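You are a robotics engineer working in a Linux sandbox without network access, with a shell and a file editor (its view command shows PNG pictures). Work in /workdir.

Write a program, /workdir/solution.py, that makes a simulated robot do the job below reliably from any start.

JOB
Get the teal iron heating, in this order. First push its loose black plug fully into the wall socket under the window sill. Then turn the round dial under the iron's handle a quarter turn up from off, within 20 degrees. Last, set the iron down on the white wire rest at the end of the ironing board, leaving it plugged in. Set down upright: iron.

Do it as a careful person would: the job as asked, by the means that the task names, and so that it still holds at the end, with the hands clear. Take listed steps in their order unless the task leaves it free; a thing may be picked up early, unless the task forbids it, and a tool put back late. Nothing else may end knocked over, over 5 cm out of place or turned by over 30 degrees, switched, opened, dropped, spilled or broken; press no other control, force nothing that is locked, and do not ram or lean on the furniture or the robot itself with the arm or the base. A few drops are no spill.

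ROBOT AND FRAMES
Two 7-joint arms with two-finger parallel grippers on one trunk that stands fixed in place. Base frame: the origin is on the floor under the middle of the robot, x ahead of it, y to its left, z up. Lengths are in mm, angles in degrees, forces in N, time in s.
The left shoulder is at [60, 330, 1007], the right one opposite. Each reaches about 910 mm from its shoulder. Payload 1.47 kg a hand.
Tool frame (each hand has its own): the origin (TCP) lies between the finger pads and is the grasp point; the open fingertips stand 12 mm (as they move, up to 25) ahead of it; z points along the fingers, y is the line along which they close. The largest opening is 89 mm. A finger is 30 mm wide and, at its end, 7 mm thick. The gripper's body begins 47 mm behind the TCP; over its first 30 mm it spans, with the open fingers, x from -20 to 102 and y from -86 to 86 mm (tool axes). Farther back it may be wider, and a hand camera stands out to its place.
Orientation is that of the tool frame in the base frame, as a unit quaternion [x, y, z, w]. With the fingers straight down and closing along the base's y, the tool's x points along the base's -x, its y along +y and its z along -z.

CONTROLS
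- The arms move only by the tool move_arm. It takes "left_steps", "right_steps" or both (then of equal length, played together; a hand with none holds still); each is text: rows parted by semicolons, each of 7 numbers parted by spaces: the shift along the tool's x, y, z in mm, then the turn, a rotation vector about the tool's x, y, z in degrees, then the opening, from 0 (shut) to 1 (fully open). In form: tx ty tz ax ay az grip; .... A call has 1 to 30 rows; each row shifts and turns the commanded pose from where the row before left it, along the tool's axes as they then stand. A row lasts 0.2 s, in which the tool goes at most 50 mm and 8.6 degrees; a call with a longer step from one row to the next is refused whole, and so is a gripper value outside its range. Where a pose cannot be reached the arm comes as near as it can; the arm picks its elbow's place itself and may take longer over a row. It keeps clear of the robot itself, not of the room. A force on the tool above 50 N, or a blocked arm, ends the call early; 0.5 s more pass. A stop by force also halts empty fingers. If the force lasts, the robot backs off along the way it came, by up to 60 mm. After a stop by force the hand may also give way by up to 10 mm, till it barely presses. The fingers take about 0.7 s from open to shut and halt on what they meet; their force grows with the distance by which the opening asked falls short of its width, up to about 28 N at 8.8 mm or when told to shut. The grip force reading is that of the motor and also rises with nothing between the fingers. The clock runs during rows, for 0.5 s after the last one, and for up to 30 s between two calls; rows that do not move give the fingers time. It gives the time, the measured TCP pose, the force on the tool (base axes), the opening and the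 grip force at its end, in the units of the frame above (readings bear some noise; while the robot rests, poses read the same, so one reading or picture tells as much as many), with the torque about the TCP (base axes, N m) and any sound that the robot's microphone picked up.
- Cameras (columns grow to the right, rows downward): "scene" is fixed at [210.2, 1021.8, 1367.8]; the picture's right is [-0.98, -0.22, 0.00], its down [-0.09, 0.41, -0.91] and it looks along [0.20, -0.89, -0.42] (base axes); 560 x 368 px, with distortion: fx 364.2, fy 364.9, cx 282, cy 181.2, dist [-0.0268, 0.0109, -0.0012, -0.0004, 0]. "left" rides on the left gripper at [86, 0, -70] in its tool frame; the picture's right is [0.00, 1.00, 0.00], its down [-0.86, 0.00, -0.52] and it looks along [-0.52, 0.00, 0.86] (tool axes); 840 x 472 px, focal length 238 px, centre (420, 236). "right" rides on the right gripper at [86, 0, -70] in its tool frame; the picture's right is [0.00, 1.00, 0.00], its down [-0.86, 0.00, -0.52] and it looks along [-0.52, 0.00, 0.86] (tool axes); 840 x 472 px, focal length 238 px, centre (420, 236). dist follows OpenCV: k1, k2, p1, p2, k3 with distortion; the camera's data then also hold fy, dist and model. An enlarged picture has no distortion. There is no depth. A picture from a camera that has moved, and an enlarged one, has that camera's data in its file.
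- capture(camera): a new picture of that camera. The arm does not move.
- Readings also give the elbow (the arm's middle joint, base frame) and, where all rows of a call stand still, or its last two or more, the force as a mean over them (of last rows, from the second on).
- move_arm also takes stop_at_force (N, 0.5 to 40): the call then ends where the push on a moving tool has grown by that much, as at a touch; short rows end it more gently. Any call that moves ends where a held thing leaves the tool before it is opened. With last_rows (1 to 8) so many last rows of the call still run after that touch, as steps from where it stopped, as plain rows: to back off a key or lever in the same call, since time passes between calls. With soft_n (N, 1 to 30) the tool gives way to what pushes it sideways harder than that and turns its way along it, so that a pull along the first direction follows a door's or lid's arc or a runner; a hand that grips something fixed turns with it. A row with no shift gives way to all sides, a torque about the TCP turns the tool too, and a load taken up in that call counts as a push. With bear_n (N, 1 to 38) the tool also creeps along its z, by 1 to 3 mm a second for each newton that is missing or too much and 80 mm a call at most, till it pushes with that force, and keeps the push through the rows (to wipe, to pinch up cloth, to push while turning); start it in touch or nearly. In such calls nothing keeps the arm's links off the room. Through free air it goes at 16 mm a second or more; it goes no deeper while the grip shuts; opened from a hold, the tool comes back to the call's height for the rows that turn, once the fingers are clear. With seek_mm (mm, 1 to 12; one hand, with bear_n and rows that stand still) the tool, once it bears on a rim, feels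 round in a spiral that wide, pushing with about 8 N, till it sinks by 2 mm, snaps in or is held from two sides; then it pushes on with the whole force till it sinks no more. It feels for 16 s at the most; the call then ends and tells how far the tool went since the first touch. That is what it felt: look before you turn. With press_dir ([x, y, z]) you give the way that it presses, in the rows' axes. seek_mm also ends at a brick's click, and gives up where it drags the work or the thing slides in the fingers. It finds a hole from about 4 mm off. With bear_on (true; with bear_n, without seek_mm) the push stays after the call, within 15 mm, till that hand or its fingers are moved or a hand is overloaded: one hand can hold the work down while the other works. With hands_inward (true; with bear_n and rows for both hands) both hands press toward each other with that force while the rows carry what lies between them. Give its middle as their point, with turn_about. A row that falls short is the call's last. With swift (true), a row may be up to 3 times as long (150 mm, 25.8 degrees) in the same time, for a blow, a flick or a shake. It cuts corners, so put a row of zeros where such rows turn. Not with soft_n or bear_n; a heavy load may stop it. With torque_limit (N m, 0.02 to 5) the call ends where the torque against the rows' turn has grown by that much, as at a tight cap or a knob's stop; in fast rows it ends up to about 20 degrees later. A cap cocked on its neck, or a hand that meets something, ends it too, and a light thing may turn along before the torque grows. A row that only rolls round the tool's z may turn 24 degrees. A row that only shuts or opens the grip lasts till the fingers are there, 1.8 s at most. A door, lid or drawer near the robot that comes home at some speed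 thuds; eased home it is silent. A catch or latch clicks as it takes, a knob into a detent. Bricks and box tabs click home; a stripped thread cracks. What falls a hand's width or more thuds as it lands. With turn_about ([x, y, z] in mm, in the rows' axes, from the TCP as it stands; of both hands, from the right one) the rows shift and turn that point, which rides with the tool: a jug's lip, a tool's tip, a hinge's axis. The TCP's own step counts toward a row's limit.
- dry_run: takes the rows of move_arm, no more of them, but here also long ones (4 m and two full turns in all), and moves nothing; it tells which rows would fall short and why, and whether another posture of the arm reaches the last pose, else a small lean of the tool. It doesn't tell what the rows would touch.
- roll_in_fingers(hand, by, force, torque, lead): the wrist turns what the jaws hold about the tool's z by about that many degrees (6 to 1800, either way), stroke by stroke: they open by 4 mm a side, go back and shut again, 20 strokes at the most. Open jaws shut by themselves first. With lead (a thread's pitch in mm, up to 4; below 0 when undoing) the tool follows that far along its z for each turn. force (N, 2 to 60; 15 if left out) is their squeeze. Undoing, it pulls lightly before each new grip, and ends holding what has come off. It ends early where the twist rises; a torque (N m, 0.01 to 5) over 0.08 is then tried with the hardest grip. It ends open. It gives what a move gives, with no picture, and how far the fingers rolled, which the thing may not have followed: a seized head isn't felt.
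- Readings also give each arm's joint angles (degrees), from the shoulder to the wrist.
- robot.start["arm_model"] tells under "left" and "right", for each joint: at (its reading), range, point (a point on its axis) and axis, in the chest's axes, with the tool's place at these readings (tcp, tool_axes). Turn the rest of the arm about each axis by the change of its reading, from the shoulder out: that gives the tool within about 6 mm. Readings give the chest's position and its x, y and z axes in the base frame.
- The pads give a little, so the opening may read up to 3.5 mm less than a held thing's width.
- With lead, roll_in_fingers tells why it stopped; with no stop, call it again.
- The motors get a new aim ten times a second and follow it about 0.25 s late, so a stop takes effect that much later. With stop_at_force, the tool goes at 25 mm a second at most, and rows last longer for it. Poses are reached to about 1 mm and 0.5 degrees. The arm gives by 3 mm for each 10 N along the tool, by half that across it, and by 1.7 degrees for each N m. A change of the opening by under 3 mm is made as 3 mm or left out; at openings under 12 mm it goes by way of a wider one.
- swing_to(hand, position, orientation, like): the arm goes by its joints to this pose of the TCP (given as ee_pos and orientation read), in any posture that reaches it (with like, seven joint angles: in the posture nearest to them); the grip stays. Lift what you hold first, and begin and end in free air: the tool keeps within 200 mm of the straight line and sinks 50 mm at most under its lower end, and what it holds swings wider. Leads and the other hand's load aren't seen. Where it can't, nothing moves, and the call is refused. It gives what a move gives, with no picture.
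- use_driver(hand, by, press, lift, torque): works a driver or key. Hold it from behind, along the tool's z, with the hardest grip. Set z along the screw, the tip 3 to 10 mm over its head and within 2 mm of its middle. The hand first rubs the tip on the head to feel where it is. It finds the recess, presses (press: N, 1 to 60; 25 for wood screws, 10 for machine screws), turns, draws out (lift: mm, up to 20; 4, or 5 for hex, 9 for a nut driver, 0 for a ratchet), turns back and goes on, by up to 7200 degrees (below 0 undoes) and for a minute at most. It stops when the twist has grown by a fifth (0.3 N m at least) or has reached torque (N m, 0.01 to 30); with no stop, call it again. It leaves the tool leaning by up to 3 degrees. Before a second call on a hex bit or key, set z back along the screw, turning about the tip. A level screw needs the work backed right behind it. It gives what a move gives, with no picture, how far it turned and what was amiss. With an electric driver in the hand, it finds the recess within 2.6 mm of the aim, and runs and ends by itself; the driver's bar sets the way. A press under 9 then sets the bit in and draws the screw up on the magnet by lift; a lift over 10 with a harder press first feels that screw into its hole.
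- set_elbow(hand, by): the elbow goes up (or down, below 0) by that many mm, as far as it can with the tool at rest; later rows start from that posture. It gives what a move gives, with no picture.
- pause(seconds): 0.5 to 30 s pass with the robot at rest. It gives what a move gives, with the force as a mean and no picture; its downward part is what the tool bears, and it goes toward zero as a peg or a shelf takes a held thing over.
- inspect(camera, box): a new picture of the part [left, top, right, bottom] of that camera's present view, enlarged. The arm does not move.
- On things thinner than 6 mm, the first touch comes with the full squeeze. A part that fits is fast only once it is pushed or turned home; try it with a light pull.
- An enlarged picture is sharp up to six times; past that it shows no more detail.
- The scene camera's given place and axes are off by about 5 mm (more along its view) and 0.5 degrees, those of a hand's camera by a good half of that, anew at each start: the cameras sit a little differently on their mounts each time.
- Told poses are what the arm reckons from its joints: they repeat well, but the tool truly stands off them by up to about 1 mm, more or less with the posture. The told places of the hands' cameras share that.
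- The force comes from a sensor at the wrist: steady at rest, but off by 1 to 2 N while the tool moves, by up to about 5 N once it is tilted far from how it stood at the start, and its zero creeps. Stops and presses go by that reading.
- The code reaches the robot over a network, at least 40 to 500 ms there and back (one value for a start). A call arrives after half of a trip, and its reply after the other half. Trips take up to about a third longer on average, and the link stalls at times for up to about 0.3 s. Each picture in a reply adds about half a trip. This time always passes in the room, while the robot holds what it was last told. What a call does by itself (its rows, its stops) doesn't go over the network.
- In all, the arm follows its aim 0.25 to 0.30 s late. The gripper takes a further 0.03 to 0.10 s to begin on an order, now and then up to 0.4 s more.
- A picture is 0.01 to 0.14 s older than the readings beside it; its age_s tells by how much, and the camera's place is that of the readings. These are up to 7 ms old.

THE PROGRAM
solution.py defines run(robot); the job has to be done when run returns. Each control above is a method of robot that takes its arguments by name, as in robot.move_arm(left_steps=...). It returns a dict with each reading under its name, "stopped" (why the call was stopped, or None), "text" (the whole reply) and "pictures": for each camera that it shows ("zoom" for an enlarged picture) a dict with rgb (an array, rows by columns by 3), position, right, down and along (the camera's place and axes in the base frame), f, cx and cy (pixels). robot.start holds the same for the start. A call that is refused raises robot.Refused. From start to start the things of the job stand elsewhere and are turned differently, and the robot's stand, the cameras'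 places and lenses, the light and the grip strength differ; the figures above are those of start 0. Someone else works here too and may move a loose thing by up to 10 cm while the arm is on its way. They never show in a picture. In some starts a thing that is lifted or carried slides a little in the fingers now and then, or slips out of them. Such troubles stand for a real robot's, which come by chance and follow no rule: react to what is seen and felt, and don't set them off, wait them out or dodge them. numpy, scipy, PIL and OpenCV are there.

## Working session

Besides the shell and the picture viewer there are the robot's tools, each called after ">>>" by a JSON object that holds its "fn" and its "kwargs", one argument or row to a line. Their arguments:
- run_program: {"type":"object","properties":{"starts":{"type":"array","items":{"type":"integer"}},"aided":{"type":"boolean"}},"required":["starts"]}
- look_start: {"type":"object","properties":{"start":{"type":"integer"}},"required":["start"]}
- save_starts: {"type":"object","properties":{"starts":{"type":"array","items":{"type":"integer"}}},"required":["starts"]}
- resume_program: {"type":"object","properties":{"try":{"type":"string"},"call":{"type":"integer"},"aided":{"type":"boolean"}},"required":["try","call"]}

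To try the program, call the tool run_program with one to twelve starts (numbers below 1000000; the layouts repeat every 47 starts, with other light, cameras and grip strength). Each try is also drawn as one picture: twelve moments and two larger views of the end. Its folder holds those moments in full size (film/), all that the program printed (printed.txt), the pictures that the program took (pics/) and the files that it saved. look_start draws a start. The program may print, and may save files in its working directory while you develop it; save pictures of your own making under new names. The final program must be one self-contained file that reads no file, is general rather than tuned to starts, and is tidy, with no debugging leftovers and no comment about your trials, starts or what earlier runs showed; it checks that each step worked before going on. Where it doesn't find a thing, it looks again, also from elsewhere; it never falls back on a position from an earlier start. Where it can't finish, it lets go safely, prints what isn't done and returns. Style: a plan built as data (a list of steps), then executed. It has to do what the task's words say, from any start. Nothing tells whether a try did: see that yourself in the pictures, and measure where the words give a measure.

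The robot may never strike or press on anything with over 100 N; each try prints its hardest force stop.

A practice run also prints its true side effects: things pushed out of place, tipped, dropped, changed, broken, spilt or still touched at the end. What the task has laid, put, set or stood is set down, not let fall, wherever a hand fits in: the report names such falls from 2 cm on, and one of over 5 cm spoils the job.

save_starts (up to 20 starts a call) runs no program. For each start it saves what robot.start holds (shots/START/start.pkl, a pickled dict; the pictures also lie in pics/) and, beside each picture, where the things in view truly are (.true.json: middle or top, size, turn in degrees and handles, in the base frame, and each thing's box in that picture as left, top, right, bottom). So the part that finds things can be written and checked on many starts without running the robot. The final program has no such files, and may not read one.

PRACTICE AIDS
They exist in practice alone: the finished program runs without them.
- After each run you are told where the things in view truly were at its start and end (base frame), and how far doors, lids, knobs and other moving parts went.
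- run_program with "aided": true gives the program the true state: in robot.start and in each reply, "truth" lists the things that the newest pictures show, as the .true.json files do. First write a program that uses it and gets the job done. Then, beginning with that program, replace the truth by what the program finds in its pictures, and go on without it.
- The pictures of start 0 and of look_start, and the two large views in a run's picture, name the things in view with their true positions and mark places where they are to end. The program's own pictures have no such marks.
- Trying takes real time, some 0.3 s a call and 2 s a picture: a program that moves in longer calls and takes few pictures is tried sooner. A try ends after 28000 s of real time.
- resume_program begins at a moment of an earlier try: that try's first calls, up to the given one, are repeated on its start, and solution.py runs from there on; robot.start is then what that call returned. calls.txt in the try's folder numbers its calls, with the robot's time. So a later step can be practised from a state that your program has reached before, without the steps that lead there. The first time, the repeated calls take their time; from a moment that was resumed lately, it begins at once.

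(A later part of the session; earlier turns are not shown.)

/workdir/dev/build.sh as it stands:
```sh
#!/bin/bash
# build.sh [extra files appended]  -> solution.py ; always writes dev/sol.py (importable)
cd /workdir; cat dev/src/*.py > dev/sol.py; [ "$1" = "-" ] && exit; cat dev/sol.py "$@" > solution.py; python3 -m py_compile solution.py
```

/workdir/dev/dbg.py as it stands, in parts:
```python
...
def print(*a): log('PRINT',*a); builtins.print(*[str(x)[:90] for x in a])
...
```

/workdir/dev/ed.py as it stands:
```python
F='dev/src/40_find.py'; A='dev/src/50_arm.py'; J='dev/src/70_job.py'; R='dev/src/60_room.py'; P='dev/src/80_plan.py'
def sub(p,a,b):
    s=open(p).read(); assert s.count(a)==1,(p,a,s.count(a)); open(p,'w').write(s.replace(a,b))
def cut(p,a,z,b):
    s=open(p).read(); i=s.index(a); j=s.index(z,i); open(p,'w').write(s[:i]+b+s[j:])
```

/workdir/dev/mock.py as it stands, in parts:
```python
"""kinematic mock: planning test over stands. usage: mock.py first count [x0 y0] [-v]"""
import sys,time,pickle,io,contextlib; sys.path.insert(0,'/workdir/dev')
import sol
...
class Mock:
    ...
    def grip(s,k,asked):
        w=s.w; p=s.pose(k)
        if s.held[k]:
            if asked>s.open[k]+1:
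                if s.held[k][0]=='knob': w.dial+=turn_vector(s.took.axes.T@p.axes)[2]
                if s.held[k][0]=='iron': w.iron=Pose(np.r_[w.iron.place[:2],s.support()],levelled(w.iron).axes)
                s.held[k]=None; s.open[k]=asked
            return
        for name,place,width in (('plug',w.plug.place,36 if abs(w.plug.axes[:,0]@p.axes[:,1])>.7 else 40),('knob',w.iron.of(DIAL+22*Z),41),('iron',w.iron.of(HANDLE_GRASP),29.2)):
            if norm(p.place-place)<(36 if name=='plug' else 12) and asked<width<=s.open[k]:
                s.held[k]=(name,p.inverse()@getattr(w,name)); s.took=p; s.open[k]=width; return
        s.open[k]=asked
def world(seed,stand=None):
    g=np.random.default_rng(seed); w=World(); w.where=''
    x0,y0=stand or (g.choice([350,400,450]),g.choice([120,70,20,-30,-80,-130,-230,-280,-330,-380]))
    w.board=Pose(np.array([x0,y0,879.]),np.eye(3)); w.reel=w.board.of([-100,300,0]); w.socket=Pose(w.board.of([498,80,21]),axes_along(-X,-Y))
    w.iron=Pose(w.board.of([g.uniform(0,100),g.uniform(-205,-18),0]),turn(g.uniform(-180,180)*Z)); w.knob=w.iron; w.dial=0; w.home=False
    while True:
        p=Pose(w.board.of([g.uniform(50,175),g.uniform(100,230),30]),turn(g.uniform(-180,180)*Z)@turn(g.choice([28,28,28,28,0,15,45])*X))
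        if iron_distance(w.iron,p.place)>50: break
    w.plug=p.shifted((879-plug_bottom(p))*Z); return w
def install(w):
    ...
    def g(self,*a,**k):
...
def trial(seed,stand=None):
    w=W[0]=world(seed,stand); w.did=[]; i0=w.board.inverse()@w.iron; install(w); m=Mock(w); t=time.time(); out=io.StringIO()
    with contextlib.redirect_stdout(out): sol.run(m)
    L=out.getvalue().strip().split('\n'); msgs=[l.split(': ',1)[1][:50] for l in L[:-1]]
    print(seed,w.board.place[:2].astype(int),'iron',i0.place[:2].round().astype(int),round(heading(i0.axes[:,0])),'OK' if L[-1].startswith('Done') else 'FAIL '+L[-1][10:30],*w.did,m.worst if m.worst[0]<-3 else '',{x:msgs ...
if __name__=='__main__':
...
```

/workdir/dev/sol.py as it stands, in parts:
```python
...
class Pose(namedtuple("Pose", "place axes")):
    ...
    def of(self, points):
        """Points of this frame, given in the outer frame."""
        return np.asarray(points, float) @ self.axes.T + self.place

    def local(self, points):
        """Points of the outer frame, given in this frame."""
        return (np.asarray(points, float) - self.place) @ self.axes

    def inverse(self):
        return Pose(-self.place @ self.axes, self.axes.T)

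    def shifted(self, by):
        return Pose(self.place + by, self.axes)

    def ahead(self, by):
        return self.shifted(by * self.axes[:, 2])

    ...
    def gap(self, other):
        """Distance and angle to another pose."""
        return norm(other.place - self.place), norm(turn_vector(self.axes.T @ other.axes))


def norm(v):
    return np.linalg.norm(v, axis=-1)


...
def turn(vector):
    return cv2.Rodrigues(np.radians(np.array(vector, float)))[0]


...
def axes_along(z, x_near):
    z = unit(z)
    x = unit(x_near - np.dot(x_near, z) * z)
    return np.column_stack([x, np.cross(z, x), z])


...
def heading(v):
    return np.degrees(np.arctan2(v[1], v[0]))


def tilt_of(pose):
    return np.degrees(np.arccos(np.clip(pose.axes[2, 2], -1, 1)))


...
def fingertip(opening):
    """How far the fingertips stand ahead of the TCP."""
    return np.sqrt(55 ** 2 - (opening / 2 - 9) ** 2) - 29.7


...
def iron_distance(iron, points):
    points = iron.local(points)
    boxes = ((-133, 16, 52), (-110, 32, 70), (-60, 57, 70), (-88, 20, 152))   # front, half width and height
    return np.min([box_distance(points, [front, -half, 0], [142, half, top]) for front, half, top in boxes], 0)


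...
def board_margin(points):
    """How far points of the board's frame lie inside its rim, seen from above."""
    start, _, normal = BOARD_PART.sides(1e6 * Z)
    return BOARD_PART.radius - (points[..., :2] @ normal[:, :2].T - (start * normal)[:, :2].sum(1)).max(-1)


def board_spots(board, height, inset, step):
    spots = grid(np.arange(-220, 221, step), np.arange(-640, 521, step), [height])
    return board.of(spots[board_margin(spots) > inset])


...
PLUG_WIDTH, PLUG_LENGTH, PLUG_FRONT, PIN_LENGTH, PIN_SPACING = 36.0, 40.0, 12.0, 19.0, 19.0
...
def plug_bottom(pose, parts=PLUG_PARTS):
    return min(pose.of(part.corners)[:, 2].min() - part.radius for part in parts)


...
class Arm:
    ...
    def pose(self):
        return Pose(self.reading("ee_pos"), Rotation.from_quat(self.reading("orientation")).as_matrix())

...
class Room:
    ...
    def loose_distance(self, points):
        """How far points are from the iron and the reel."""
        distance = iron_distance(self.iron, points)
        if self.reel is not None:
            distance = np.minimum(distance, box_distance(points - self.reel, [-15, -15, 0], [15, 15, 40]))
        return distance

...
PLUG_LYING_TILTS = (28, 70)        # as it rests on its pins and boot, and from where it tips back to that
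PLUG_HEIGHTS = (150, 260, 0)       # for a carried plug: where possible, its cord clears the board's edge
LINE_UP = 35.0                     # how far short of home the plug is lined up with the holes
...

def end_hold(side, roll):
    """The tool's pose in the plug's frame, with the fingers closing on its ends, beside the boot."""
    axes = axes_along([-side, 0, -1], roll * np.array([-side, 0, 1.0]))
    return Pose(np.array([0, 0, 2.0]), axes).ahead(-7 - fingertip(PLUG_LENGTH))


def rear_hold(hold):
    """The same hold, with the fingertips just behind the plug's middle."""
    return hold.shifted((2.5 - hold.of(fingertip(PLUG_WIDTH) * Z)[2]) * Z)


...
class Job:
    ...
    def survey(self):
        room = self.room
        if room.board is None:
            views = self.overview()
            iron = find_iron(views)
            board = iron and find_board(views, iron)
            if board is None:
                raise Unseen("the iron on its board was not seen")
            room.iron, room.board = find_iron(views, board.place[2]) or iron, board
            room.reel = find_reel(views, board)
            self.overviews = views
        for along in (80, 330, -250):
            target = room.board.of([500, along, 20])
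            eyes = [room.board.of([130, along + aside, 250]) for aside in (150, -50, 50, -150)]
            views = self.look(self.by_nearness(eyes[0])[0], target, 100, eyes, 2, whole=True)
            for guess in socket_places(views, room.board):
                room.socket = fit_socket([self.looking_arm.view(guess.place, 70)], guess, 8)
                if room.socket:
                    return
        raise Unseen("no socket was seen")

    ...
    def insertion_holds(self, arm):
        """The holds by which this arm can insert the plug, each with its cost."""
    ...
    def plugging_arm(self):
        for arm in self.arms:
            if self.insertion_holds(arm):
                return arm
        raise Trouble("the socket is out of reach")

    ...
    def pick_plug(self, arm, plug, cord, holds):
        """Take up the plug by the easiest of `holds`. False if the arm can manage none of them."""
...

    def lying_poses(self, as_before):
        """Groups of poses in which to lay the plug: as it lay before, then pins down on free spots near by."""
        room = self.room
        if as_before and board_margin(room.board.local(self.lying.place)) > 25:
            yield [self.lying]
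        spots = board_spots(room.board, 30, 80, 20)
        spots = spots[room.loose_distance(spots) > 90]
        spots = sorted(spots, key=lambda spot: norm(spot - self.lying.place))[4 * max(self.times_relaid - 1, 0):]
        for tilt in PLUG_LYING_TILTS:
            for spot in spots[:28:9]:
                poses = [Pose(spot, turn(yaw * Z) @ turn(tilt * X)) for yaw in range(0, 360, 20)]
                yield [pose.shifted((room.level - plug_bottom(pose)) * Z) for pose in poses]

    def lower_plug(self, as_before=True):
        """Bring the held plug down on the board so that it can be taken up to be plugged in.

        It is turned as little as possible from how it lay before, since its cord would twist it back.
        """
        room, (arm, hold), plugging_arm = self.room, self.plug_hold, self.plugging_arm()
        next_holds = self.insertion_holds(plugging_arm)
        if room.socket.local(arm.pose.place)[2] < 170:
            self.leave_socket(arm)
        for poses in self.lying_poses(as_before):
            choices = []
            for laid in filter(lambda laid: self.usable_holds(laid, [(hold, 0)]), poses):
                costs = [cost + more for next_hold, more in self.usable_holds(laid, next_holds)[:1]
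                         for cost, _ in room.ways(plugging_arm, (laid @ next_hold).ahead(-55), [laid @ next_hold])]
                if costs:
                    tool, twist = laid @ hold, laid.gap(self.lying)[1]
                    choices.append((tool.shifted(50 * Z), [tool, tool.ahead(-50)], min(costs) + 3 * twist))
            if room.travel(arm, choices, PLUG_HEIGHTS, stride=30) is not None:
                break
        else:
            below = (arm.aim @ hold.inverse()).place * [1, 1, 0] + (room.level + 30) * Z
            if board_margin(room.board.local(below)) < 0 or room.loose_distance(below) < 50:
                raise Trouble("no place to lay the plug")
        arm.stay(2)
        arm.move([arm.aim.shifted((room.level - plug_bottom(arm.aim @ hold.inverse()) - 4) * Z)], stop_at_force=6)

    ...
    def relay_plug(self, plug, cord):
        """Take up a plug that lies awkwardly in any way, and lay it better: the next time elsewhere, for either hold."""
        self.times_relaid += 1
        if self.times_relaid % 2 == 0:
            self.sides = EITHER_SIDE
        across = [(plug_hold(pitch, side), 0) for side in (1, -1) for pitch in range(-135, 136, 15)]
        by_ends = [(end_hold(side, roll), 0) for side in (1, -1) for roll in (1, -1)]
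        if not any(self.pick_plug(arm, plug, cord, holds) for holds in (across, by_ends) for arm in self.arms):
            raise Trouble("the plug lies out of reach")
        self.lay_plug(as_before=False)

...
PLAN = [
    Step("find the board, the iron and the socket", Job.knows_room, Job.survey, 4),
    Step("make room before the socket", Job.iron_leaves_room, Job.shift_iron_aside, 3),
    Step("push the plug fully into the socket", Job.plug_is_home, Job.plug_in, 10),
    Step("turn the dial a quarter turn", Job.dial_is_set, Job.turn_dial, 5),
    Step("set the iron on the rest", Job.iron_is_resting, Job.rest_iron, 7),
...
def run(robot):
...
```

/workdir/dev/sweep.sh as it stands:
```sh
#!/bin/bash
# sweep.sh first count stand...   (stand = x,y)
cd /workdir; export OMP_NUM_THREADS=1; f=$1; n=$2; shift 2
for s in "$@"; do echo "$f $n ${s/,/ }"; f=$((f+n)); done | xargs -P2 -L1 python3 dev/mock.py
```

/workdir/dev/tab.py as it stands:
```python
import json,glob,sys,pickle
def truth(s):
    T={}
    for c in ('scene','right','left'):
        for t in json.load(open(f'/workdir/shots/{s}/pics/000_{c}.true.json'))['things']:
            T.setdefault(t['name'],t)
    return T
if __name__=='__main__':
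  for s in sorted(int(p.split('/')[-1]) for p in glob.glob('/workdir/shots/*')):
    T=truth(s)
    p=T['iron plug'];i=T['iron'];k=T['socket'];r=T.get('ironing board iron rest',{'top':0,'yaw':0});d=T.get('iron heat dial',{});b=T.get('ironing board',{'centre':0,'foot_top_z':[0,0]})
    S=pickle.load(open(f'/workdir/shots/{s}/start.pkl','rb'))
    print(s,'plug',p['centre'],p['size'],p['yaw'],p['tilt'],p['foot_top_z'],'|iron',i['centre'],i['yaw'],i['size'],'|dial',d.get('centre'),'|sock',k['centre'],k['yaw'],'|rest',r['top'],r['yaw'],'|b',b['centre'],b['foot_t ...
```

```bash
cd /workdir && python3 - <<'EOF'
import sys; sys.path.insert(0,'dev')
from ed import *
cut(J,"def end_hold(side, roll):","def rear_hold(hold):",'''def end_holds(slant):
    """Holds with the fingers closing on the plug's ends, beside the boot, slanting by so much from its side to its back."""
    turns = [turn((90 + side * (90 - slant)) * Y + 90 * Y) @ turn(roll * Z) for side in (1, -1) for roll in (0, 180)]
    return [(Pose(2 * Z, axes).ahead(-7 - fingertip(PLUG_LENGTH)), 0) for axes in turns]


''')
sub(J,"turn((90 + side * (90 - slant)) * Y + 90 * Y)","turn((180 + side * (90 - slant)) * Y)")
sub(J,"""        by_ends = [(end_hold(side, roll), 0) for side in (1, -1) for roll in (1, -1)]
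        if not any(self.pick_plug(arm, plug, cord, holds) for holds in (across, by_ends) for arm in self.arms):
""","""        kinds = [across, *map(end_holds, END_SLANTS)]
        if not any(self.pick_plug(arm, plug, cord, holds) for holds in kinds for arm in self.arms):
""")
sub(J,"PLUG_HEIGHTS = (150","END_SLANTS = (45, 32, 15)          # for a plug that lies on its side; the first turns it over best\nPLUG_HEIGHTS = (150")
cut(J,"    def lying_poses(self, as_before):","    def lower_plug(self",'''    def lying_poses(self, as_before):
        """Groups of poses in which to lay the plug, each with the holds by which it is to be taken next.

        First as it lay before, then pins down on free spots near by, and last only turned round on them.
        """
        room, to_insert = self.room, self.insertion_holds(self.plugging_arm())
        if as_before and board_margin(room.board.local(self.lying.place)) > 25:
            yield [self.lying], to_insert
        spots = board_spots(room.board, 30, 80, 20)
        spots = spots[room.loose_distance(spots) > 90]
        spots = sorted(spots, key=lambda spot: norm(spot - self.lying.place))[4 * max(self.times_relaid - 1, 0):]
        rests = [(turn(tilt * X), to_insert) for tilt in PLUG_LYING_TILTS] + [(self.lying.axes, end_holds(END_SLANTS[0]))]
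        for (axes, next_holds), spot in itertools.product(rests, spots[:28:9]):
            poses = [Pose(spot, turn(yaw * Z) @ axes) for yaw in range(0, 360, 20)]
            yield [pose.shifted((room.level - plug_bottom(pose)) * Z) for pose in poses], next_holds

''')
sub(J,"""        next_holds = self.insertion_holds(plugging_arm)
        if room.socket""","""        if room.socket""")
sub(J,"for poses in self.lying_poses(as_before):","for poses, next_holds in self.lying_poses(as_before):")
s=open('dev/mock.py').read()
s=s.replace("    w.plug=p.shifted(","""    mode=os.environ.get('POSE')
    if mode:
        rest={'side':turn(g.choice([71,-71,90,-90])*Y),'back':turn(g.choice([180,168])*X),'end':turn(-90*X),'pins':turn(28*X)}[mode]
        while True:
            p=Pose(w.board.of([g.choice([185,g.uniform(-50,185)]),g.uniform(60,260),30]),turn(g.uniform(-180,180)*Z)@rest)
            if iron_distance(w.iron,p.place)>50: break
    w.plug=p.shifted(""").replace("import sys,time","import os,sys,time")
s=s.replace("                s.held[k]=None; s.open[k]=asked\n","""                if s.held[k][0]=='plug' and w.socket.local(w.plug.place)[2]>100 and abs(w.plug.axes[2,0])<.2 and 35<tilt_of(w.plug)<76 and w.plug.axes[2,1]>0:
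                    p=Pose(w.plug.place,turn(heading(w.plug.axes[:,0])*Z)@turn(28*X)); w.plug=p.shifted((879-plug_bottom(p))*Z)
                s.held[k]=None; s.open[k]=asked
""")
s=s.replace("    with contextlib.redirect_stdout(out): sol.run(m)","    p0=w.board.inverse()@w.plug\n    if os.environ.get('POSE'): sol.PLAN[3:6]=[sol.PLAN[-1]]*3\n    with contextlib.redirect_stdout(out): sol.run(m)")
s=s.replace("'OK' if L[-1]","('plug',*p0.place[:2].round().astype(int).tolist(),round(heading(p0.axes[:,1]))) if os.environ.get('POSE') else '','OK' if L[-1]")
open('dev/mock.py','w').write(s)
EOF
dev/build.sh - && python3 - <<'EOF'
import sys; sys.path.insert(0,'/workdir/dev')
from sol import *
def old(side, roll):
    axes = axes_along([-side, 0, -1], roll * np.array([-side, 0, 1.0]))
    return Pose(np.array([0, 0, 2.0]), axes).ahead(-7 - fingertip(PLUG_LENGTH))
print([min(max(h.gap(old(s,r))) for h,_ in end_holds(45)) for s in (1,-1) for r in (1,-1)], end_holds(15)[0][0].axes[:,2])
EOF
POSE=side timeout 560 dev/sweep.sh 2000 5 400,-80 400,-130 350,-30 450,-330
```

```text
[np.float64(1.0859092929321977e-14), np.float64(1.2928809250189916e-14), np.float64(8.872101452984994e-15), np.float64(5.429546464660989e-15)] [-0.96592583  0.         -0.25881905]
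2005 [ 400 -130] iron [  72 -115] 110 ('plug', -49, 131, 170) OK relay_p grip_fa pushl   12s
2000 [400 -80] iron [ 58 -82] -170 ('plug', 185, 72, -52) OK relay_p relay_p pushl   17s
2006 [ 400 -130] iron [  87 -100] -71 ('plug', 185, 234, 80) OK relay_p grip_fa pushl   15s
2001 [400 -80] iron [  42 -167] -9 ('plug', 2, 180, -94) OK relay_p pushl   11s
2007 [ 400 -130] iron [  76 -115] -102 ('plug', 185, 105, 151) OK relay_p grip_fa pushl   13s
2002 [400 -80] iron [ 89 -25] 57 ('plug', -41, 142, -152) OK cr relay_p pushl   14s
2008 [ 400 -130] iron [ 90 -77] 125 ('plug', -35, 178, -132) OK relay_p grip_fa pushl   13s
2003 [400 -80] iron [ 29 -40] 54 ('plug', 185, 202, -83) OK cr relay_p pushl   14s
2004 [400 -80] iron [  64 -151] 150 ('plug', -6, 151, 133) OK relay_p pushl   11s
2009 [ 400 -130] iron [ 21 -93] 175 ('plug', 185, 81, 76) OK relay_p relay_p grip_fa pushl   22s
2010 [350 -30] iron [ 24 -96] -64 ('plug', -4, 114, 42) OK relay_p pushl   9s
2011 [350 -30] iron [  75 -158] 66 ('plug', -43, 153, -8) OK relay_p pushl   11s
2015 [ 450 -330] iron [  50 -163] 98 ('plug', 18, 250, -164) OK relay_p grip_fa pushr   17s
2012 [350 -30] iron [  24 -191] -51 ('plug', 185, 195, -1) OK relay_p pushl   11s
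2016 [ 450 -330] iron [  97 -141] -88 ('plug', 34, 120, 76) OK relay_p pushr   14s
2013 [350 -30] iron [  27 -156] -109 ('plug', 164, 144, -16) OK relay_p pushl   11s
2017 [ 450 -330] iron [  94 -105] 113 ('plug', 185, 175, 155) OK cr relay_p pushr   17s
2014 [350 -30] iron [ 92 -71] -84 ('plug', 107, 241, -19) FAIL push the plug fully  relay_p (-5, 'hand left pick_plug') {'the left hand finds no way': 9, 'the left hand finds no way up': 2} 29s
2018 [ 450 -330] iron [  49 -171] 148 ('plug', 10, 217, 167) OK relay_p pushr   15s
2019 [ 450 -330] iron [  14 -122] -57 ('plug', 111, 166, -133) OK relay_p pushr   15s
```

```bash
cd /workdir; ls; ls dev dev/src; wc -l dev/src/*; cat dev/sweep.sh
```

```text
__pycache__
dev
pics
runs
shots
solution.py
start0
dev:
base.py
brief.sh
build.sh
cam.py
dbg.py
dl.py
draw.py
e1.py
e10.py
e11.py
e12.py
e13.py
e14.py
e15.py
e16.py
e17.py
e18.py
e19.py
e2.py
e20.py
e21.py
e22.py
e23.py
e24.py
e25.py
e26.py
e27.py
e3.py
e4.py
e5.py
ed.py
fing.py
held3.pkl
iron.npy
ironfit.py
mock.py
mont.py
only_locate.py
ortho.py
pp.pkl
show.py
sol.py
sol_old.py
src
src_013
src_016
src_017
src_023
src_026
src_031
src_036
src_040
src_046
sweep.sh
t_btn.py
t_carve.py
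t_close.py
t_close2.py
t_close3.py
t_close4.py
t_close5.py
t_cord.py
t_cordshape.py
t_db.py
t_fi.py
t_fi2.py
t_fi3.py
t_held.py
t_held2.py
t_held3.py
t_held4.py
t_mani.py
t_null.py
t_over.py
t_pins.py
t_plug.py
t_plug2.py
t_pp.py
t_pp0.py
t_room.py
t_room2.py
t_room3.py
t_room4.py
t_room5.py
t_sock.py
t_start.py
t_tilt.py
t_top.py
t_top2.py
tab.py
v
x.py
xjob.py
xlib.py

dev/src:
10_geom.py
20_view.py
30_gripper.py
40_find.py
50_arm.py
60_room.py
70_job.py
80_plan.py
  113 dev/src/10_geom.py
  191 dev/src/20_view.py
   55 dev/src/30_gripper.py
  416 dev/src/40_find.py
  218 dev/src/50_arm.py
  122 dev/src/60_room.py
  792 dev/src/70_job.py
   49 dev/src/80_plan.py
 1956 total
#!/bin/bash
# sweep.sh first count stand...   (stand = x,y)
cd /workdir; export OMP_NUM_THREADS=1; f=$1; n=$2; shift 2
for s in "$@"; do echo "$f $n ${s/,/ }"; f=$((f+n)); done | xargs -P2 -L1 python3 dev/mock.py
```

```bash
cd /workdir; cat dev/src/70_job.py
```

```text
# ---------------------------------------------------------------- the job

INSERTION_PITCHES = (22, 16, 28)   # how far the tool leans down from the plug's pins as it plugs in
EITHER_SIDE = (1, -1)              # the plug goes in with its boot down or up
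PLUG_GRASP_DEPTH = 20.5            # from the TCP to the plug's middle
PLUG_LYING_TILTS = (28, 70)        # as it rests on its pins and boot, and from where it tips back to that
END_SLANTS = (45, 32, 15)          # for a plug that lies on its side; the first turns it over best
PLUG_HEIGHTS = (150, 260, 0)       # for a carried plug: where possible, its cord clears the board's edge
LINE_UP = 35.0                     # how far short of home the plug is lined up with the holes
CORD_PULL, FIRM_PUSH = 10.0, 44.0  # N
HANDLE_GRASP = np.array([10.0, 0, 129])
CARRY_HEIGHT = 18.0
HANDING_ON = (-20, -80, -140, 60)  # how far to the robot's left the iron may be set down between the hands
CORD_MARGINS = (110, 55, 0)        # between the reel and the swinging cord, the wider the better
IRON_WEIGHT = 12.0                 # N
QUARTER_TURN, STROKE = 90.0, 23.0


def plug_hold(pitch, side):
    """The tool's pose in the plug's frame, with the fingers closing along the row of pins."""
    axes = turn(-pitch * X) @ axes_along(-Z, side * Y)
    return Pose(0 * X, axes).ahead(-PLUG_GRASP_DEPTH)


def end_holds(slant):
    """Holds with the fingers closing on the plug's ends, beside the boot, slanting by so much from its side to its back."""
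    turns = [turn((180 + side * (90 - slant)) * Y) @ turn(roll * Z) for side in (1, -1) for roll in (0, 180)]
    return [(Pose(2 * Z, axes).ahead(-7 - fingertip(PLUG_LENGTH)), 0) for axes in turns]


def rear_hold(hold):
    """The same hold, with the fingertips just behind the plug's middle."""
    return hold.shifted((2.5 - hold.of(fingertip(PLUG_WIDTH) * Z)[2]) * Z)


def camera_side(hold):
    """1 if the plug goes in with its boot down by this hold, -1 if with its boot up."""
    return 1 if hold.axes[1, 0] > 0 else -1


def hold_width(hold):
    return PLUG_WIDTH if abs(hold.axes[0, 1]) > 0.7 else PLUG_LENGTH


def seated_tool(socket, hold):
    """The tool's pose, camera uppermost, once the plug that it holds by `hold` is home."""
    poses = [socket @ SEATED @ Pose(0 * X, turn(roll * Z)) @ hold for roll in (0, 180)]
    return max(poses, key=lambda pose: pose.axes[2, 0])


def pointing_down(pose):
    """This pose, tipped until the fingers point down."""
    return Pose(pose.place, facing_down(heading(pose.axes[:, 2])))


def is_firm(hold):
    """Whether this hold has enough of the plug's body between the pads, with the fingertips behind its front."""
    tip = hold.of(fingertip(PLUG_WIDTH) * Z)
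    return -hold.axes[2, 2] > 0.7 and -9 < tip[2] < 5 and abs(tip[1]) < 15


def cord_under_fingers(cord, pose, opening):
    """How many points of the cord the fingers would press down or trap on their way along the tool to `pose`."""
    x, y, z = pose.local(cord).T
    return np.count_nonzero((abs(x) < 17) & (abs(abs(y) - opening / 2) < 9) & (z < fingertip(opening)))


def drawn_back(grasp, height):
    """The pose from which the tool comes down along its fingers to `grasp`, from about this height."""
    return grasp.ahead(grasp.place[2] - height)


def passes_reel(way, reel, cord_margin):
    """Whether the iron keeps clear of the reel on this way, and so does the cord that stands out from its nose."""
    poses = divided(way, 15, 6)
    cord = np.array([turn(-bend * Z) @ (-reach * X) for reach in (200, 260, 320) for bend in (0, 15, 30, 45)])
    cord_gaps = [norm((pose.of(cord) - reel)[:, :2]).min() for pose in way[:1] + poses]
    return (min(iron_distance(pose, reel + 20 * Z) for pose in poses) > 28
            and min(cord_gaps) > min(cord_margin, cord_gaps[0] - 10))


def parking_place(arm):
    return arm.shoulder * [1, 1.3, 1] + [240, 0, 240]


def is_parked(arm):
    return norm(arm.pose.place - parking_place(arm)) < 20


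class Job:
    def __init__(self, robot):
        readings = dict(robot.start)
        self.left, self.right = self.arms = [Arm(robot, side, readings) for side in ("left", "right")]
        self.room = Room()
        self.overviews = [arm.first_view for arm in self.arms]
        self.overviews_taken = 0
        self.looking_arm = None        # the arm that looked last
        self.misses = 0                # how often a thing was not seen in the present step
        self.lying = None              # how the plug lay before it was taken up
        self.cord_loop = None          # where the cord passes behind the reel, if it does
        self.failed_approach = None    # the last way of reaching round the plug, unless it gave a hold
        self.plug_hold = None          # the arm that holds the plug, and its tool's pose in the plug's frame
        self.iron_hold = None          # the same for the iron, and the force on the empty hand
        self.gap = None                # how far the plug stands out of the socket, if it is in it
        self.plug_pressed = False      # whether it has since snapped in, or been pressed on its back
        self.snaps_before = 0
        self.times_relaid = 0
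        self.sides = None              # the ways round in which it may go in, once its cord has been seen
        self.side = 1                  # the way round in which it was last put in
        self.dial = None

    # ---- moving and looking

    def travel(self, arm, goal, heights=TRAVEL_HEIGHTS, **options):
        if self.room.travel(arm, [(goal, [], 0)], heights, **options) is None:
            raise Trouble(f"the {arm.side} hand finds no way")

    def park(self, arm):
        if not is_parked(arm):
            arm.asked = FULL_OPENING
            choices = [(Pose(parking_place(arm), facing_down(way)), [], 0) for way in range(0, 360, 45)]
            for _ in range(3):
                if self.room.travel(arm, choices) is not None:
                    return
                self.room.draw_up(arm)
            raise Trouble(f"the {arm.side} hand finds no way up")

    def other(self, arm):
        return self.left if arm is self.right else self.right

    def use(self, arm):
        """Make room for this arm."""
        self.park(self.other(arm))

    def by_nearness(self, point):
        return sorted(self.arms, key=lambda arm: norm(point - arm.shoulder))

    def look(self, arm, target, radius, eyes, count, whole=False):
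        """Pictures of what lies within `radius` of `target`, from the first `count` of `eyes` within reach.

        After a miss it begins farther down the list. The other hand looks if this one reaches too few of them.
        """
        around = target + np.vstack([circle(share * radius, count=12) for share in (0.15, 0.4, 0.7)])
        for arm in (arm, self.other(arm)):
            self.use(arm)
            self.looking_arm, views = arm, []
            arm.asked = FULL_OPENING
            for eye in np.roll(eyes, -self.misses, 0):
                shares = [(pose, arm.would_see(pose, around)) for pose in camera_poses(eye, target)]
                choices = [(pose, [], 400 * (1 - share)) for pose, share in shares if share > 0.8]
                if self.room.travel(arm, choices) is not None:
                    views.append(arm.view() if whole else arm.view(target, radius))
                if len(views) == count:
                    return views
        raise Trouble("the hands find too few places to look from")

    def overview(self):
        """Wide pictures of the board from both hands, from other places each time."""
        views, self.overviews = self.overviews, None
        if views is None:
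            self.overviews_taken += 1
            ahead, aside, up = ((330, 150, 1280), (420, 220, 1250), (270, 190, 1330))[self.overviews_taken % 3]
            for arm in sorted(self.arms, key=is_parked):
                arm.asked = FULL_OPENING
                side = np.sign(arm.shoulder[1])
                self.travel(arm, Pose(np.array([ahead, side * aside, up]), facing_down(180 + 15 * side)))
            views = [arm.view() for arm in self.arms]
        return views

    # ---- finding the way about

    def knows_room(self):
        return self.room.socket is not None

    def survey(self):
        room = self.room
        if room.board is None:
            views = self.overview()
            iron = find_iron(views)
            board = iron and find_board(views, iron)
            if board is None:
                raise Unseen("the iron on its board was not seen")
            room.iron, room.board = find_iron(views, board.place[2]) or iron, board
            room.reel = find_reel(views, board)
            self.overviews = views
        for along in (80, 330, -250):
            target = room.board.of([500, along, 20])
            eyes = [room.board.of([130, along + aside, 250]) for aside in (150, -50, 50, -150)]
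            views = self.look(self.by_nearness(eyes[0])[0], target, 100, eyes, 2, whole=True)
            for guess in socket_places(views, room.board):
                room.socket = fit_socket([self.looking_arm.view(guess.place, 70)], guess, 8)
                if room.socket:
                    return
        raise Unseen("no socket was seen")

    def iron_leaves_room(self):
        """Whether the iron stands clear of where the wrist and the forearm have to go for the socket."""
        way = self.way_in(seated_tool(self.room.socket, plug_hold(min(INSERTION_PITCHES) - 2, 1)))
        centres, radii = hand_balls(PLUG_WIDTH)
        gaps = iron_distance(self.room.iron, np.array([pose.of(centres) for pose in way])) - radii
        return gaps.min() > 3 and any(self.insertion_holds(arm) for arm in self.arms)

    def shift_iron_aside(self):
        self.locate_iron()
        lifted = levelled(self.room.iron).shifted(CARRY_HEIGHT * Z)
        ways = [([lifted, lifted.shifted(-100 * self.room.board.axes[:, 1])], 0)]
        if not any(self.carry_iron(arm, ways) for arm in (self.right, self.left)):
            raise Trouble("the iron is out of reach")
        self.overviews = None

    # ---- the plug

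    def plug_is_home(self):
        socket, self.gap = self.room.socket, None
        eyes = [socket.of([aside, 170, out]) for out, aside in ((210, -130), (230, 10), (260, -200), (300, -60))]
        views = self.look(self.plugging_arm(), socket.place, 60, eyes, 2)
        if socket_is_taken(views, socket):
            found = plug_gap(views, socket)
        else:
            socket = fit_socket(views, socket, 5)
            found = socket and (socket, None)
        if found is None:
            raise Unseen("the socket does not show clearly")
        self.room.socket, self.gap = found
        return self.gap is not None and self.gap < (2.2 if self.plug_pressed else 0.3)

    def plug_in(self):
        """Get the plug home from wherever it is. One that stays partly out when pressed is drawn, to be turned over."""
        if self.gap is not None:
            return self.draw_plug() if self.plug_pressed else self.press_plug()
        plug, cord = self.locate_plug()
        self.sides = self.sides or ((-1,) if doubles_back(cord, plug) else EITHER_SIDE)
        arm = self.plugging_arm()
        if not self.pick_plug(arm, plug, cord, self.insertion_holds(arm)):
            crowded = iron_distance(self.room.iron, plug.place) < 70 and plug.place[1] > self.room.iron.place[1]
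            return self.shift_iron_aside() if crowded else self.relay_plug(plug, cord)
        for _ in range(5):
            if not self.can_insert(*self.plug_hold):
                self.regrasp_plug()
            elif self.insert_plug():
                return
        raise Trouble("the plug keeps shifting in the fingers")

    def can_push_to(self, arm, pose, bend=LEAST_BEND - 2):
        """Whether the arm reaches out to `pose` with its elbow bent, on top and clear of things."""
        angles, miss, joints = arm.linkage.reaching_out(pose)
        return miss < 1 and angles[3] > bend and self.room.forearm_clearance([joints])[0] > 0

    def pushing_room(self, arm, pose):
        """How far past `pose` the arm can push towards the wall."""
        depths = np.arange(21, -13, -1.5)
        return next((depth for depth in depths if self.can_push_to(arm, self.off_wall(pose, -depth))), -np.inf)

    def can_insert(self, arm, hold):
        """Whether the arm gets the pins well into the socket by this hold, under the sill and over the board."""
        seated = seated_tool(self.room.socket, hold)
        return (is_firm(hold) and seated.axes[2, 2] < -0.17 and self.pushing_room(arm, seated) > -9
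                and self.room.clearance(self.way_in(seated), PLUG_WIDTH + 16).min() > -8)

    def way_in(self, seated):
        return divided([self.before_socket(seated), self.off_wall(seated, LINE_UP), seated], 20, 10)

    def insertion_holds(self, arm):
        """The holds by which this arm can insert the plug, each with its cost."""
        holds = []
        for pitch in INSERTION_PITCHES:
            if self.can_insert(arm, plug_hold(pitch, 1)):
                room = self.pushing_room(arm, seated_tool(self.room.socket, plug_hold(pitch, 1)))
                cost = 3 * abs(pitch - INSERTION_PITCHES[0]) + 5 * max(14 - room, 0)
                holds += [(plug_hold(side * pitch, side), cost) for side in self.sides or EITHER_SIDE]
        return holds

    def plugging_arm(self):
        for arm in self.arms:
            if self.insertion_holds(arm):
                return arm
        raise Trouble("the socket is out of reach")

    def off_wall(self, pose, by):
        return pose.shifted(by * self.room.socket.axes[:, 2])

    def before_socket(self, pose):
        return self.off_wall(pose, 90).shifted(130 * Z)

    def tipping_pose(self, arm, pose):
        """Where the hand, turned as at `pose`, tips up and down: over the board, and well inside its shoulder."""
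        place = self.room.board.of([90, self.room.board.local(pose.place)[1], 250])
        inward = -np.sign(arm.shoulder[1]) * Y
        return Pose(place + max(200 - (place - arm.shoulder) @ inward, 0) * inward, pose.axes)

    def face_socket(self, arm, pose):
        """Bring the hand before the socket, turned as at `pose`."""
        tipped = self.tipping_pose(arm, pose)
        self.travel(arm, pointing_down(tipped), PLUG_HEIGHTS, stride=35)
        arm.swing_out(tipped)
        arm.go([self.before_socket(pose)], stride=30)

    def leave_socket(self, arm):
        clear, tipped = self.off_wall(arm.aim, LINE_UP), self.tipping_pose(arm, arm.aim)
        if arm.angles[3] < LEAST_BEND - 6:
            arm.swing_out(clear)
        arm.go([clear, self.before_socket(arm.aim), tipped], stride=25)
        arm.swing_out(pointing_down(tipped))

    def locate_plug(self):
        """The plug's pose, and points of the cord next to it."""
        room, overviews = self.room, self.overview()
        self.cord_loop = None if room.reel is None else cord_behind_reel(overviews, room.board, room.reel)
< truncated lines 309-482 >
..."the plug lies out of reach")
        self.lay_plug(as_before=False)

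    def regrasp_plug(self):
        """Set the plug down, loosen the fingers round it and take it anew, as it is to be plugged in."""
        arm, hold = self.plug_hold
        self.lower_plug()
        self.release_plug(8)
        self.lift_plug(arm, self.follow_plug(arm, hold, self.insertion_holds(arm)))

    def insert_plug(self):
        """Push the held plug in and let go of it. False if it has shifted in the fingers."""
        arm, hold = self.plug_hold
        self.side = camera_side(hold)
        self.face_socket(arm, seated_tool(self.room.socket, hold))
        for higher in (0, 4, -4, 0):
            seated = self.line_up_plug(arm)
            if seated is None:
                self.leave_socket(arm)
                return False
            unloaded, self.snaps_before, self.plug_pressed = arm.force, arm.snaps_heard, False
            if self.start_pins(arm, seated.shifted(higher * Z)):
                if self.pushing_room(arm, seated) < 8:
                    self.grip_farther_back(arm)
                self.push_home(arm, unloaded)
                self.release_plug(16)
                self.leave_socket(arm)
                return True
        self.sides = (-self.side,)
        raise Trouble("the pins did not find the holes")

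    def line_up_plug(self, arm):
        """Bring the held plug before the holes by sight. Gives the tool's pose with the plug home, or None."""
        room = self.room
        seated = seated_tool(room.socket, self.plug_hold[1])
        for _ in range(4):
            arm.go([self.off_wall(seated, LINE_UP)], stride=25)
            view = self.see_held_plug(65, room.socket.place)
            room.socket = fit_socket([view], room.socket, 1.5) or room.socket
            if not self.can_insert(*self.plug_hold):
                return None
            aimed, seated = seated, seated_tool(room.socket, self.plug_hold[1])
            if max(aimed.gap(seated)) < 1.2:
                break
        return seated

    def start_pins(self, arm, seated):
        """Feel the pins into the holes, as far as they go easily. False if they stay outside."""
        out = self.room.socket.axes[:, 2]
        arm.go([self.off_wall(seated, PIN_LENGTH + 5)], stride=10)
        arm.move([self.off_wall(seated, 9)], stop_at_force=6)
        if (arm.pose.place - seated.place) @ out > PIN_LENGTH - 6:
            arm.stay(3, bear_n=12, seek_mm=6, press_dir=(-out @ arm.pose.axes).tolist())
        depth = (arm.pose.place - seated.place) @ out
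        if 4 < depth < PIN_LENGTH - 6:
            arm.move([self.off_wall(arm.aim, 3 - depth)], stop_at_force=16)
        return depth < PIN_LENGTH - 6

    def grip_farther_back(self, arm):
        """While the socket holds the plug, take it by its rear, so that the arm has more reach to push with."""
        hold = rear_hold(self.plug_hold[1])
        back = hold.place[2] - self.plug_hold[1].place[2]
        arm.lean(arm.pose)
        self.release_plug(8)
        arm.go([self.off_wall(arm.aim, back)])
        self.grip_plug(arm, hold)

    def push_home(self, arm, unloaded):
        """Push the plug on until it snaps in, easing the hand sideways so that the push stays straight."""
        out = self.room.socket.axes[:, 2]
        for _ in range(18):
            force = arm.force - unloaded
            push = force @ out
            goal = arm.aimed.shifted(0.2 * (force - push * out) - np.clip(0.2 * (FIRM_PUSH + 3 - push), 0, 2) * out)
            if (arm.snaps_heard > self.snaps_before or push > FIRM_PUSH
                    or not self.can_push_to(arm, goal, LEAST_BEND - 7) or arm.lean(goal)):
                break
        self.plug_pressed |= arm.snaps_heard > self.snaps_before
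        arm.lean(arm.pose)

    def reach_to_plug(self, hold, opening):
        """Bring the hand to `hold` on the plug in the socket, or to where it touches. Gives the arm and its idle force."""
        arm, goal = self.plugging_arm(), self.off_wall(seated_tool(self.room.socket, hold), self.gap)
        self.use(arm)
        arm.asked = opening
        self.face_socket(arm, goal)
        arm.go([self.off_wall(goal, 20)], stride=25)
        unloaded = arm.force
        arm.move([goal], stop_at_force=8)
        return arm, unloaded

    def press_plug(self):
        """Push on the middle of the back of a plug that is partly in, with the upper edges of both fingertips."""
        axes = plug_hold(INSERTION_PITCHES[1], 1).axes
        arm, unloaded = self.reach_to_plug(Pose(PLUG_FRONT * Z - axes @ [14, 0, fingertip(12)], axes), 12)
        self.snaps_before, self.plug_pressed = arm.snaps_heard, True
        self.push_home(arm, unloaded)
        self.leave_socket(arm)

    def draw_plug(self):
        """Pull the plug out and lay it down, to be put in the other way round, in which its cord hangs differently."""
        hold = plug_hold(self.side * INSERTION_PITCHES[0], self.side)
        arm, _ = self.reach_to_plug(hold, PLUG_WIDTH + 12)
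        self.grip_plug(arm, hold)
        self.sides = (-self.side,)
        arm.go([self.off_wall(arm.aim, LINE_UP)], stop_at_force=35)
        self.see_held_plug()
        self.lay_plug()

    # ---- the iron

    def locate_iron(self):
        """Find the iron anew. Gives the pictures of it, which also show its dial."""
        room = self.room
        for _ in range(3):
            middle = room.iron.of([5, 0, 75])
            bearings = heading(room.iron.axes[:, 0]) + np.array([90, -90, 60, -60, 120, -120])
            views = self.look(self.by_nearness(middle)[0], middle, 170, ring(middle, bearings, 215, 190), 2)
            iron = find_iron(views)
            if iron is not None and max(iron.gap(room.iron)) < 25:
                room.iron = iron
                return views
            room.iron = iron or find_iron(self.overview()) or room.iron
        raise Unseen("the iron was not seen standing on its sole")

    def reach_over_iron(self, arm, choices):
        """Bring the open fingers over the handle by the easiest of `choices`, each (grasp, poses to follow, cost).

        Gives that choice's number and the iron as it stands there, or None if none is within reach.
        """
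        room = self.room
        self.use(arm)
        height = room.iron.place[2] + 172 + fingertip(arm.asked)
        chosen = room.travel(arm, [(drawn_back(grasp, height), [grasp, *then], cost) for grasp, then, cost in choices])
        if chosen is None:
            return None
        seen = fit_iron_from_above(arm.view(), room.iron)
        if seen is None:
            raise Trouble("the iron has moved")
        return chosen, seen

    def dial_is_set(self):
        views = self.locate_iron()
        self.dial = dial_angle(views, self.room.iron)
        if self.dial is None:
            raise Unseen("the dial's pointer was not seen")
        return abs(self.dial - QUARTER_TURN) < 10

    def turn_dial(self):
        """Straddle the handle, pinch the dial's rim and turn it in strokes that stay clear of the handle."""
        room, width = self.room, 2 * DIAL_RADIUS
        holds = [Pose(DIAL + (fingertip(width) + 2) * Z, facing_down(way)) for way in (0, 180)]
        choices = [(room.iron @ hold, [room.iron @ hold @ Pose(0 * X, turn(roll * Z)) for roll in (-15, 15)], cost)
                   for hold, cost in zip(holds, (0, 60))]
        for arm in self.by_nearness(room.iron.place):
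            arm.asked = width + 11
            reached = self.reach_over_iron(arm, choices)
            if reached:
                break
        else:
            raise Trouble("the dial is out of reach")
        grasp = reached[1] @ holds[reached[0]]
        above = drawn_back(grasp, arm.pose.place[2])
        arm.move([above, grasp.shifted(-9 * Z)], stop_at_force=4)
        touch = arm.pose.place[2] - grasp.place[2]
        if touch > 4:
            raise Trouble("the fingers met something above the dial")
        grasp = grasp.shifted((max(touch, -7) + 3) * Z)
        remaining = QUARTER_TURN - self.dial
        strokes = int(np.ceil(abs(remaining) / STROKE - 0.1))
        before, after = (grasp @ Pose(0 * X, turn(way * remaining / strokes / 2 * Z)) for way in (-1, 1))
        for _ in range(strokes):
            arm.go([before], swing=6)
            arm.grip(width - 3.5)
            if arm.opening < width - 3:
                raise Trouble("the fingers missed the dial")
            arm.go([after], swing=4)
            arm.grip(width + 9)
        arm.go([grasp, above], stride=30)

    def iron_is_resting(self):
        def on_rest():
            iron = self.room.board.inverse() @ self.room.iron
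            return (abs(iron.place - REST) < [30, 16, 8]).all() and abs(iron.axes[1, 0]) < 0.2 and tilt_of(iron) < 4

        if on_rest() or self.dial is None:
            self.locate_iron()
        self.dial = None
        return on_rest()

    def carry_ways(self, goal, cord_margin, turned=1.0):
        """Ways for the iron to `goal` (in the board's frame) that pass the reel, each with its cost.

        The nose is first swung towards the wall, by way of the side on which the cord runs to the socket.
        """
        room = self.room
        start = levelled(room.board.inverse() @ room.iron)
        swing = -turned * ((heading(-start.axes[:, 0]) + 110) % 360 - 110)
        ways = []
        for back, lane, lift in itertools.product((0, 70, 140), (60, 95, 0, -60, -95), (CARRY_HEIGHT, 50)):
            lifted = Pose(np.r_[start.place[:2], lift], start.axes)
            way = [lifted] + [Pose(lifted.place - back * Y, turn(share * swing * Z) @ start.axes)
                              for share in np.linspace(0, 1, int(abs(swing) / 25) + 2)]
            stages = (lane, way[-1].place[1] + 150), (lane, goal[1] - 130)
            way += [Pose(np.array([x, y, lift]), way[-1].axes) for x, y in stages if way[-1].place[1] < y < goal[1] - 100]
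            way = [room.board @ pose for pose in way + [Pose(np.r_[goal[:2], lift], way[-1].axes)]]
            if room.reel is None or passes_reel(way, room.reel, cord_margin):
                ways.append((way, 5 * (lift - CARRY_HEIGHT) + abs(lane - 60) / 10 + back / 5 + 200 * (1 - turned)))
        return sorted(ways, key=lambda entry: entry[1])[:2]

    def locate_rest(self):
        """Find the rest and the reel anew."""
        room = self.room
        rest = room.board.of(REST)
        eyes = ring(rest, heading(-room.board.axes[:, 1]) + np.array([0, -40, 40]), 130, 280)
        board = fit_rest(self.look(self.left, rest, 160, eyes, 1, whole=True), room.board)
        if board is None:
            raise Unseen("the rest was not seen")
        reel = find_reel(self.overview(), board)
        room.board, room.reel = board, room.reel if reel is None else reel

    def rest_iron(self):
        """Carry the iron to the rest or, where the left hand cannot do that in one go, part of the way."""
        room = self.room
        if room.board.local(room.iron.place)[1] < BOARD_END - 120:
            self.locate_rest()
        stops = [y for y in HANDING_ON if y > room.iron.place[1] + 30] + [room.iron.place[1]]
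        for cord_margin in CORD_MARGINS:
            if self.carry_iron(self.left, self.carry_ways(REST, cord_margin)):
                return
            for arm, y in itertools.product((self.right, self.left), stops):
                goal = room.board.local([room.board.place[0] + 40, y, room.level])
                ways = [way for turned in (1, 0.7, 0.4) for way in self.carry_ways(goal, cord_margin, turned)]
                if self.carry_iron(arm, ways):
                    return
        raise Trouble("the iron is out of reach")

    def carry_iron(self, arm, ways):
        """Carry the iron along the easiest of `ways` and set it down. False if the arm can manage none."""
        room = self.room
        choices = [(Pose(HANDLE_GRASP, facing_down(camera)), way, cost) for camera in (0, 180) for way, cost in ways]
        arm.asked = 2 * HANDLE_RADIUS + 36
        reached = self.reach_over_iron(arm, [(room.iron @ hold, [pose @ hold for pose in way], cost)
                                             for hold, way, cost in choices])
        if reached is None:
            return False
        hold, way, _ = choices[reached[0]]
        grasp = reached[1] @ hold
        arm.go([drawn_back(grasp, arm.pose.place[2]), grasp], stop_at_force=6)
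        unloaded = arm.force
        arm.grip(0)
        if abs(arm.opening - 2 * HANDLE_RADIUS) > 4:
            raise Trouble("the fingers did not close on the handle")
        self.iron_hold = arm, hold, unloaded
        arm.go([grasp.shifted((way[0].place[2] - room.iron.place[2]) * Z)], stride=8)
        for pose in way[1:]:
            self.carry_on(pose)
        self.set_iron_down()
        return True

    def carry_on(self, pose):
        """Take the held iron to `pose`. After a jolt it goes on only if the iron still hangs freely."""
        arm, hold, unloaded = self.iron_hold
        for _ in range(5):
            if norm(arm.force - unloaded + IRON_WEIGHT * Z) > IRON_WEIGHT / 2:
                break
            if not arm.move([pose @ hold], stride=20, swing=5, stop_at_force=IRON_WEIGHT / 2):
                return
        raise Trouble("the iron does not hang freely in the fingers")

    def set_iron_down(self):
        """Lower the held iron until it bears no more on the fingers, and let it go."""
        arm, hold, unloaded = self.iron_hold
        arm.move([arm.aim.shifted(-75 * Z)], stop_at_force=7)
        arm.stay(10, bear_n=float(np.clip(unloaded[2] - arm.force[2] + 3, 3, 20)))
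        self.room.iron = arm.pose @ hold.inverse()
        arm.grip(2 * HANDLE_RADIUS + 30)
        self.iron_hold = None
        arm.go([arm.aim.shifted(90 * Z)], stride=25)

    # ---- ending

    def is_stuck(self):
        return sum(arm.times_blocked for arm in self.arms) > 2

    def hands_are_clear(self):
        return all(is_parked(arm) for arm in self.arms)

    def park_hands(self):
        for arm in self.arms:
            self.park(arm)

    def let_go(self):
        """Put down what is held and take the hands away from the things."""
        if self.iron_hold and self.iron_hold[0].opening > HANDLE_RADIUS:
            self.set_iron_down()
        for as_before in (True, False):
            if self.plug_hold and self.plug_hold[0].opening > PLUG_WIDTH - 10:
                with suppress(Trouble):
                    self.lay_plug(as_before)
        if self.iron_hold:
            self.room.iron = self.iron_hold[0].pose @ self.iron_hold[1].inverse()
        self.iron_hold = self.plug_hold = self.dial = None
        for arm in self.arms:
            arm.guard = {}
            if self.room.clearance([arm.pose], arm.opening)[0] < 30:
                arm.grip(min(max(arm.opening + 10, 50), FULL_OPENING))
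                retreats = ([arm.aim.ahead(-back)] for back in (100, 70, 45, 20))
                arm.move(next(filter(arm.reaches, retreats), []), stride=20)
```

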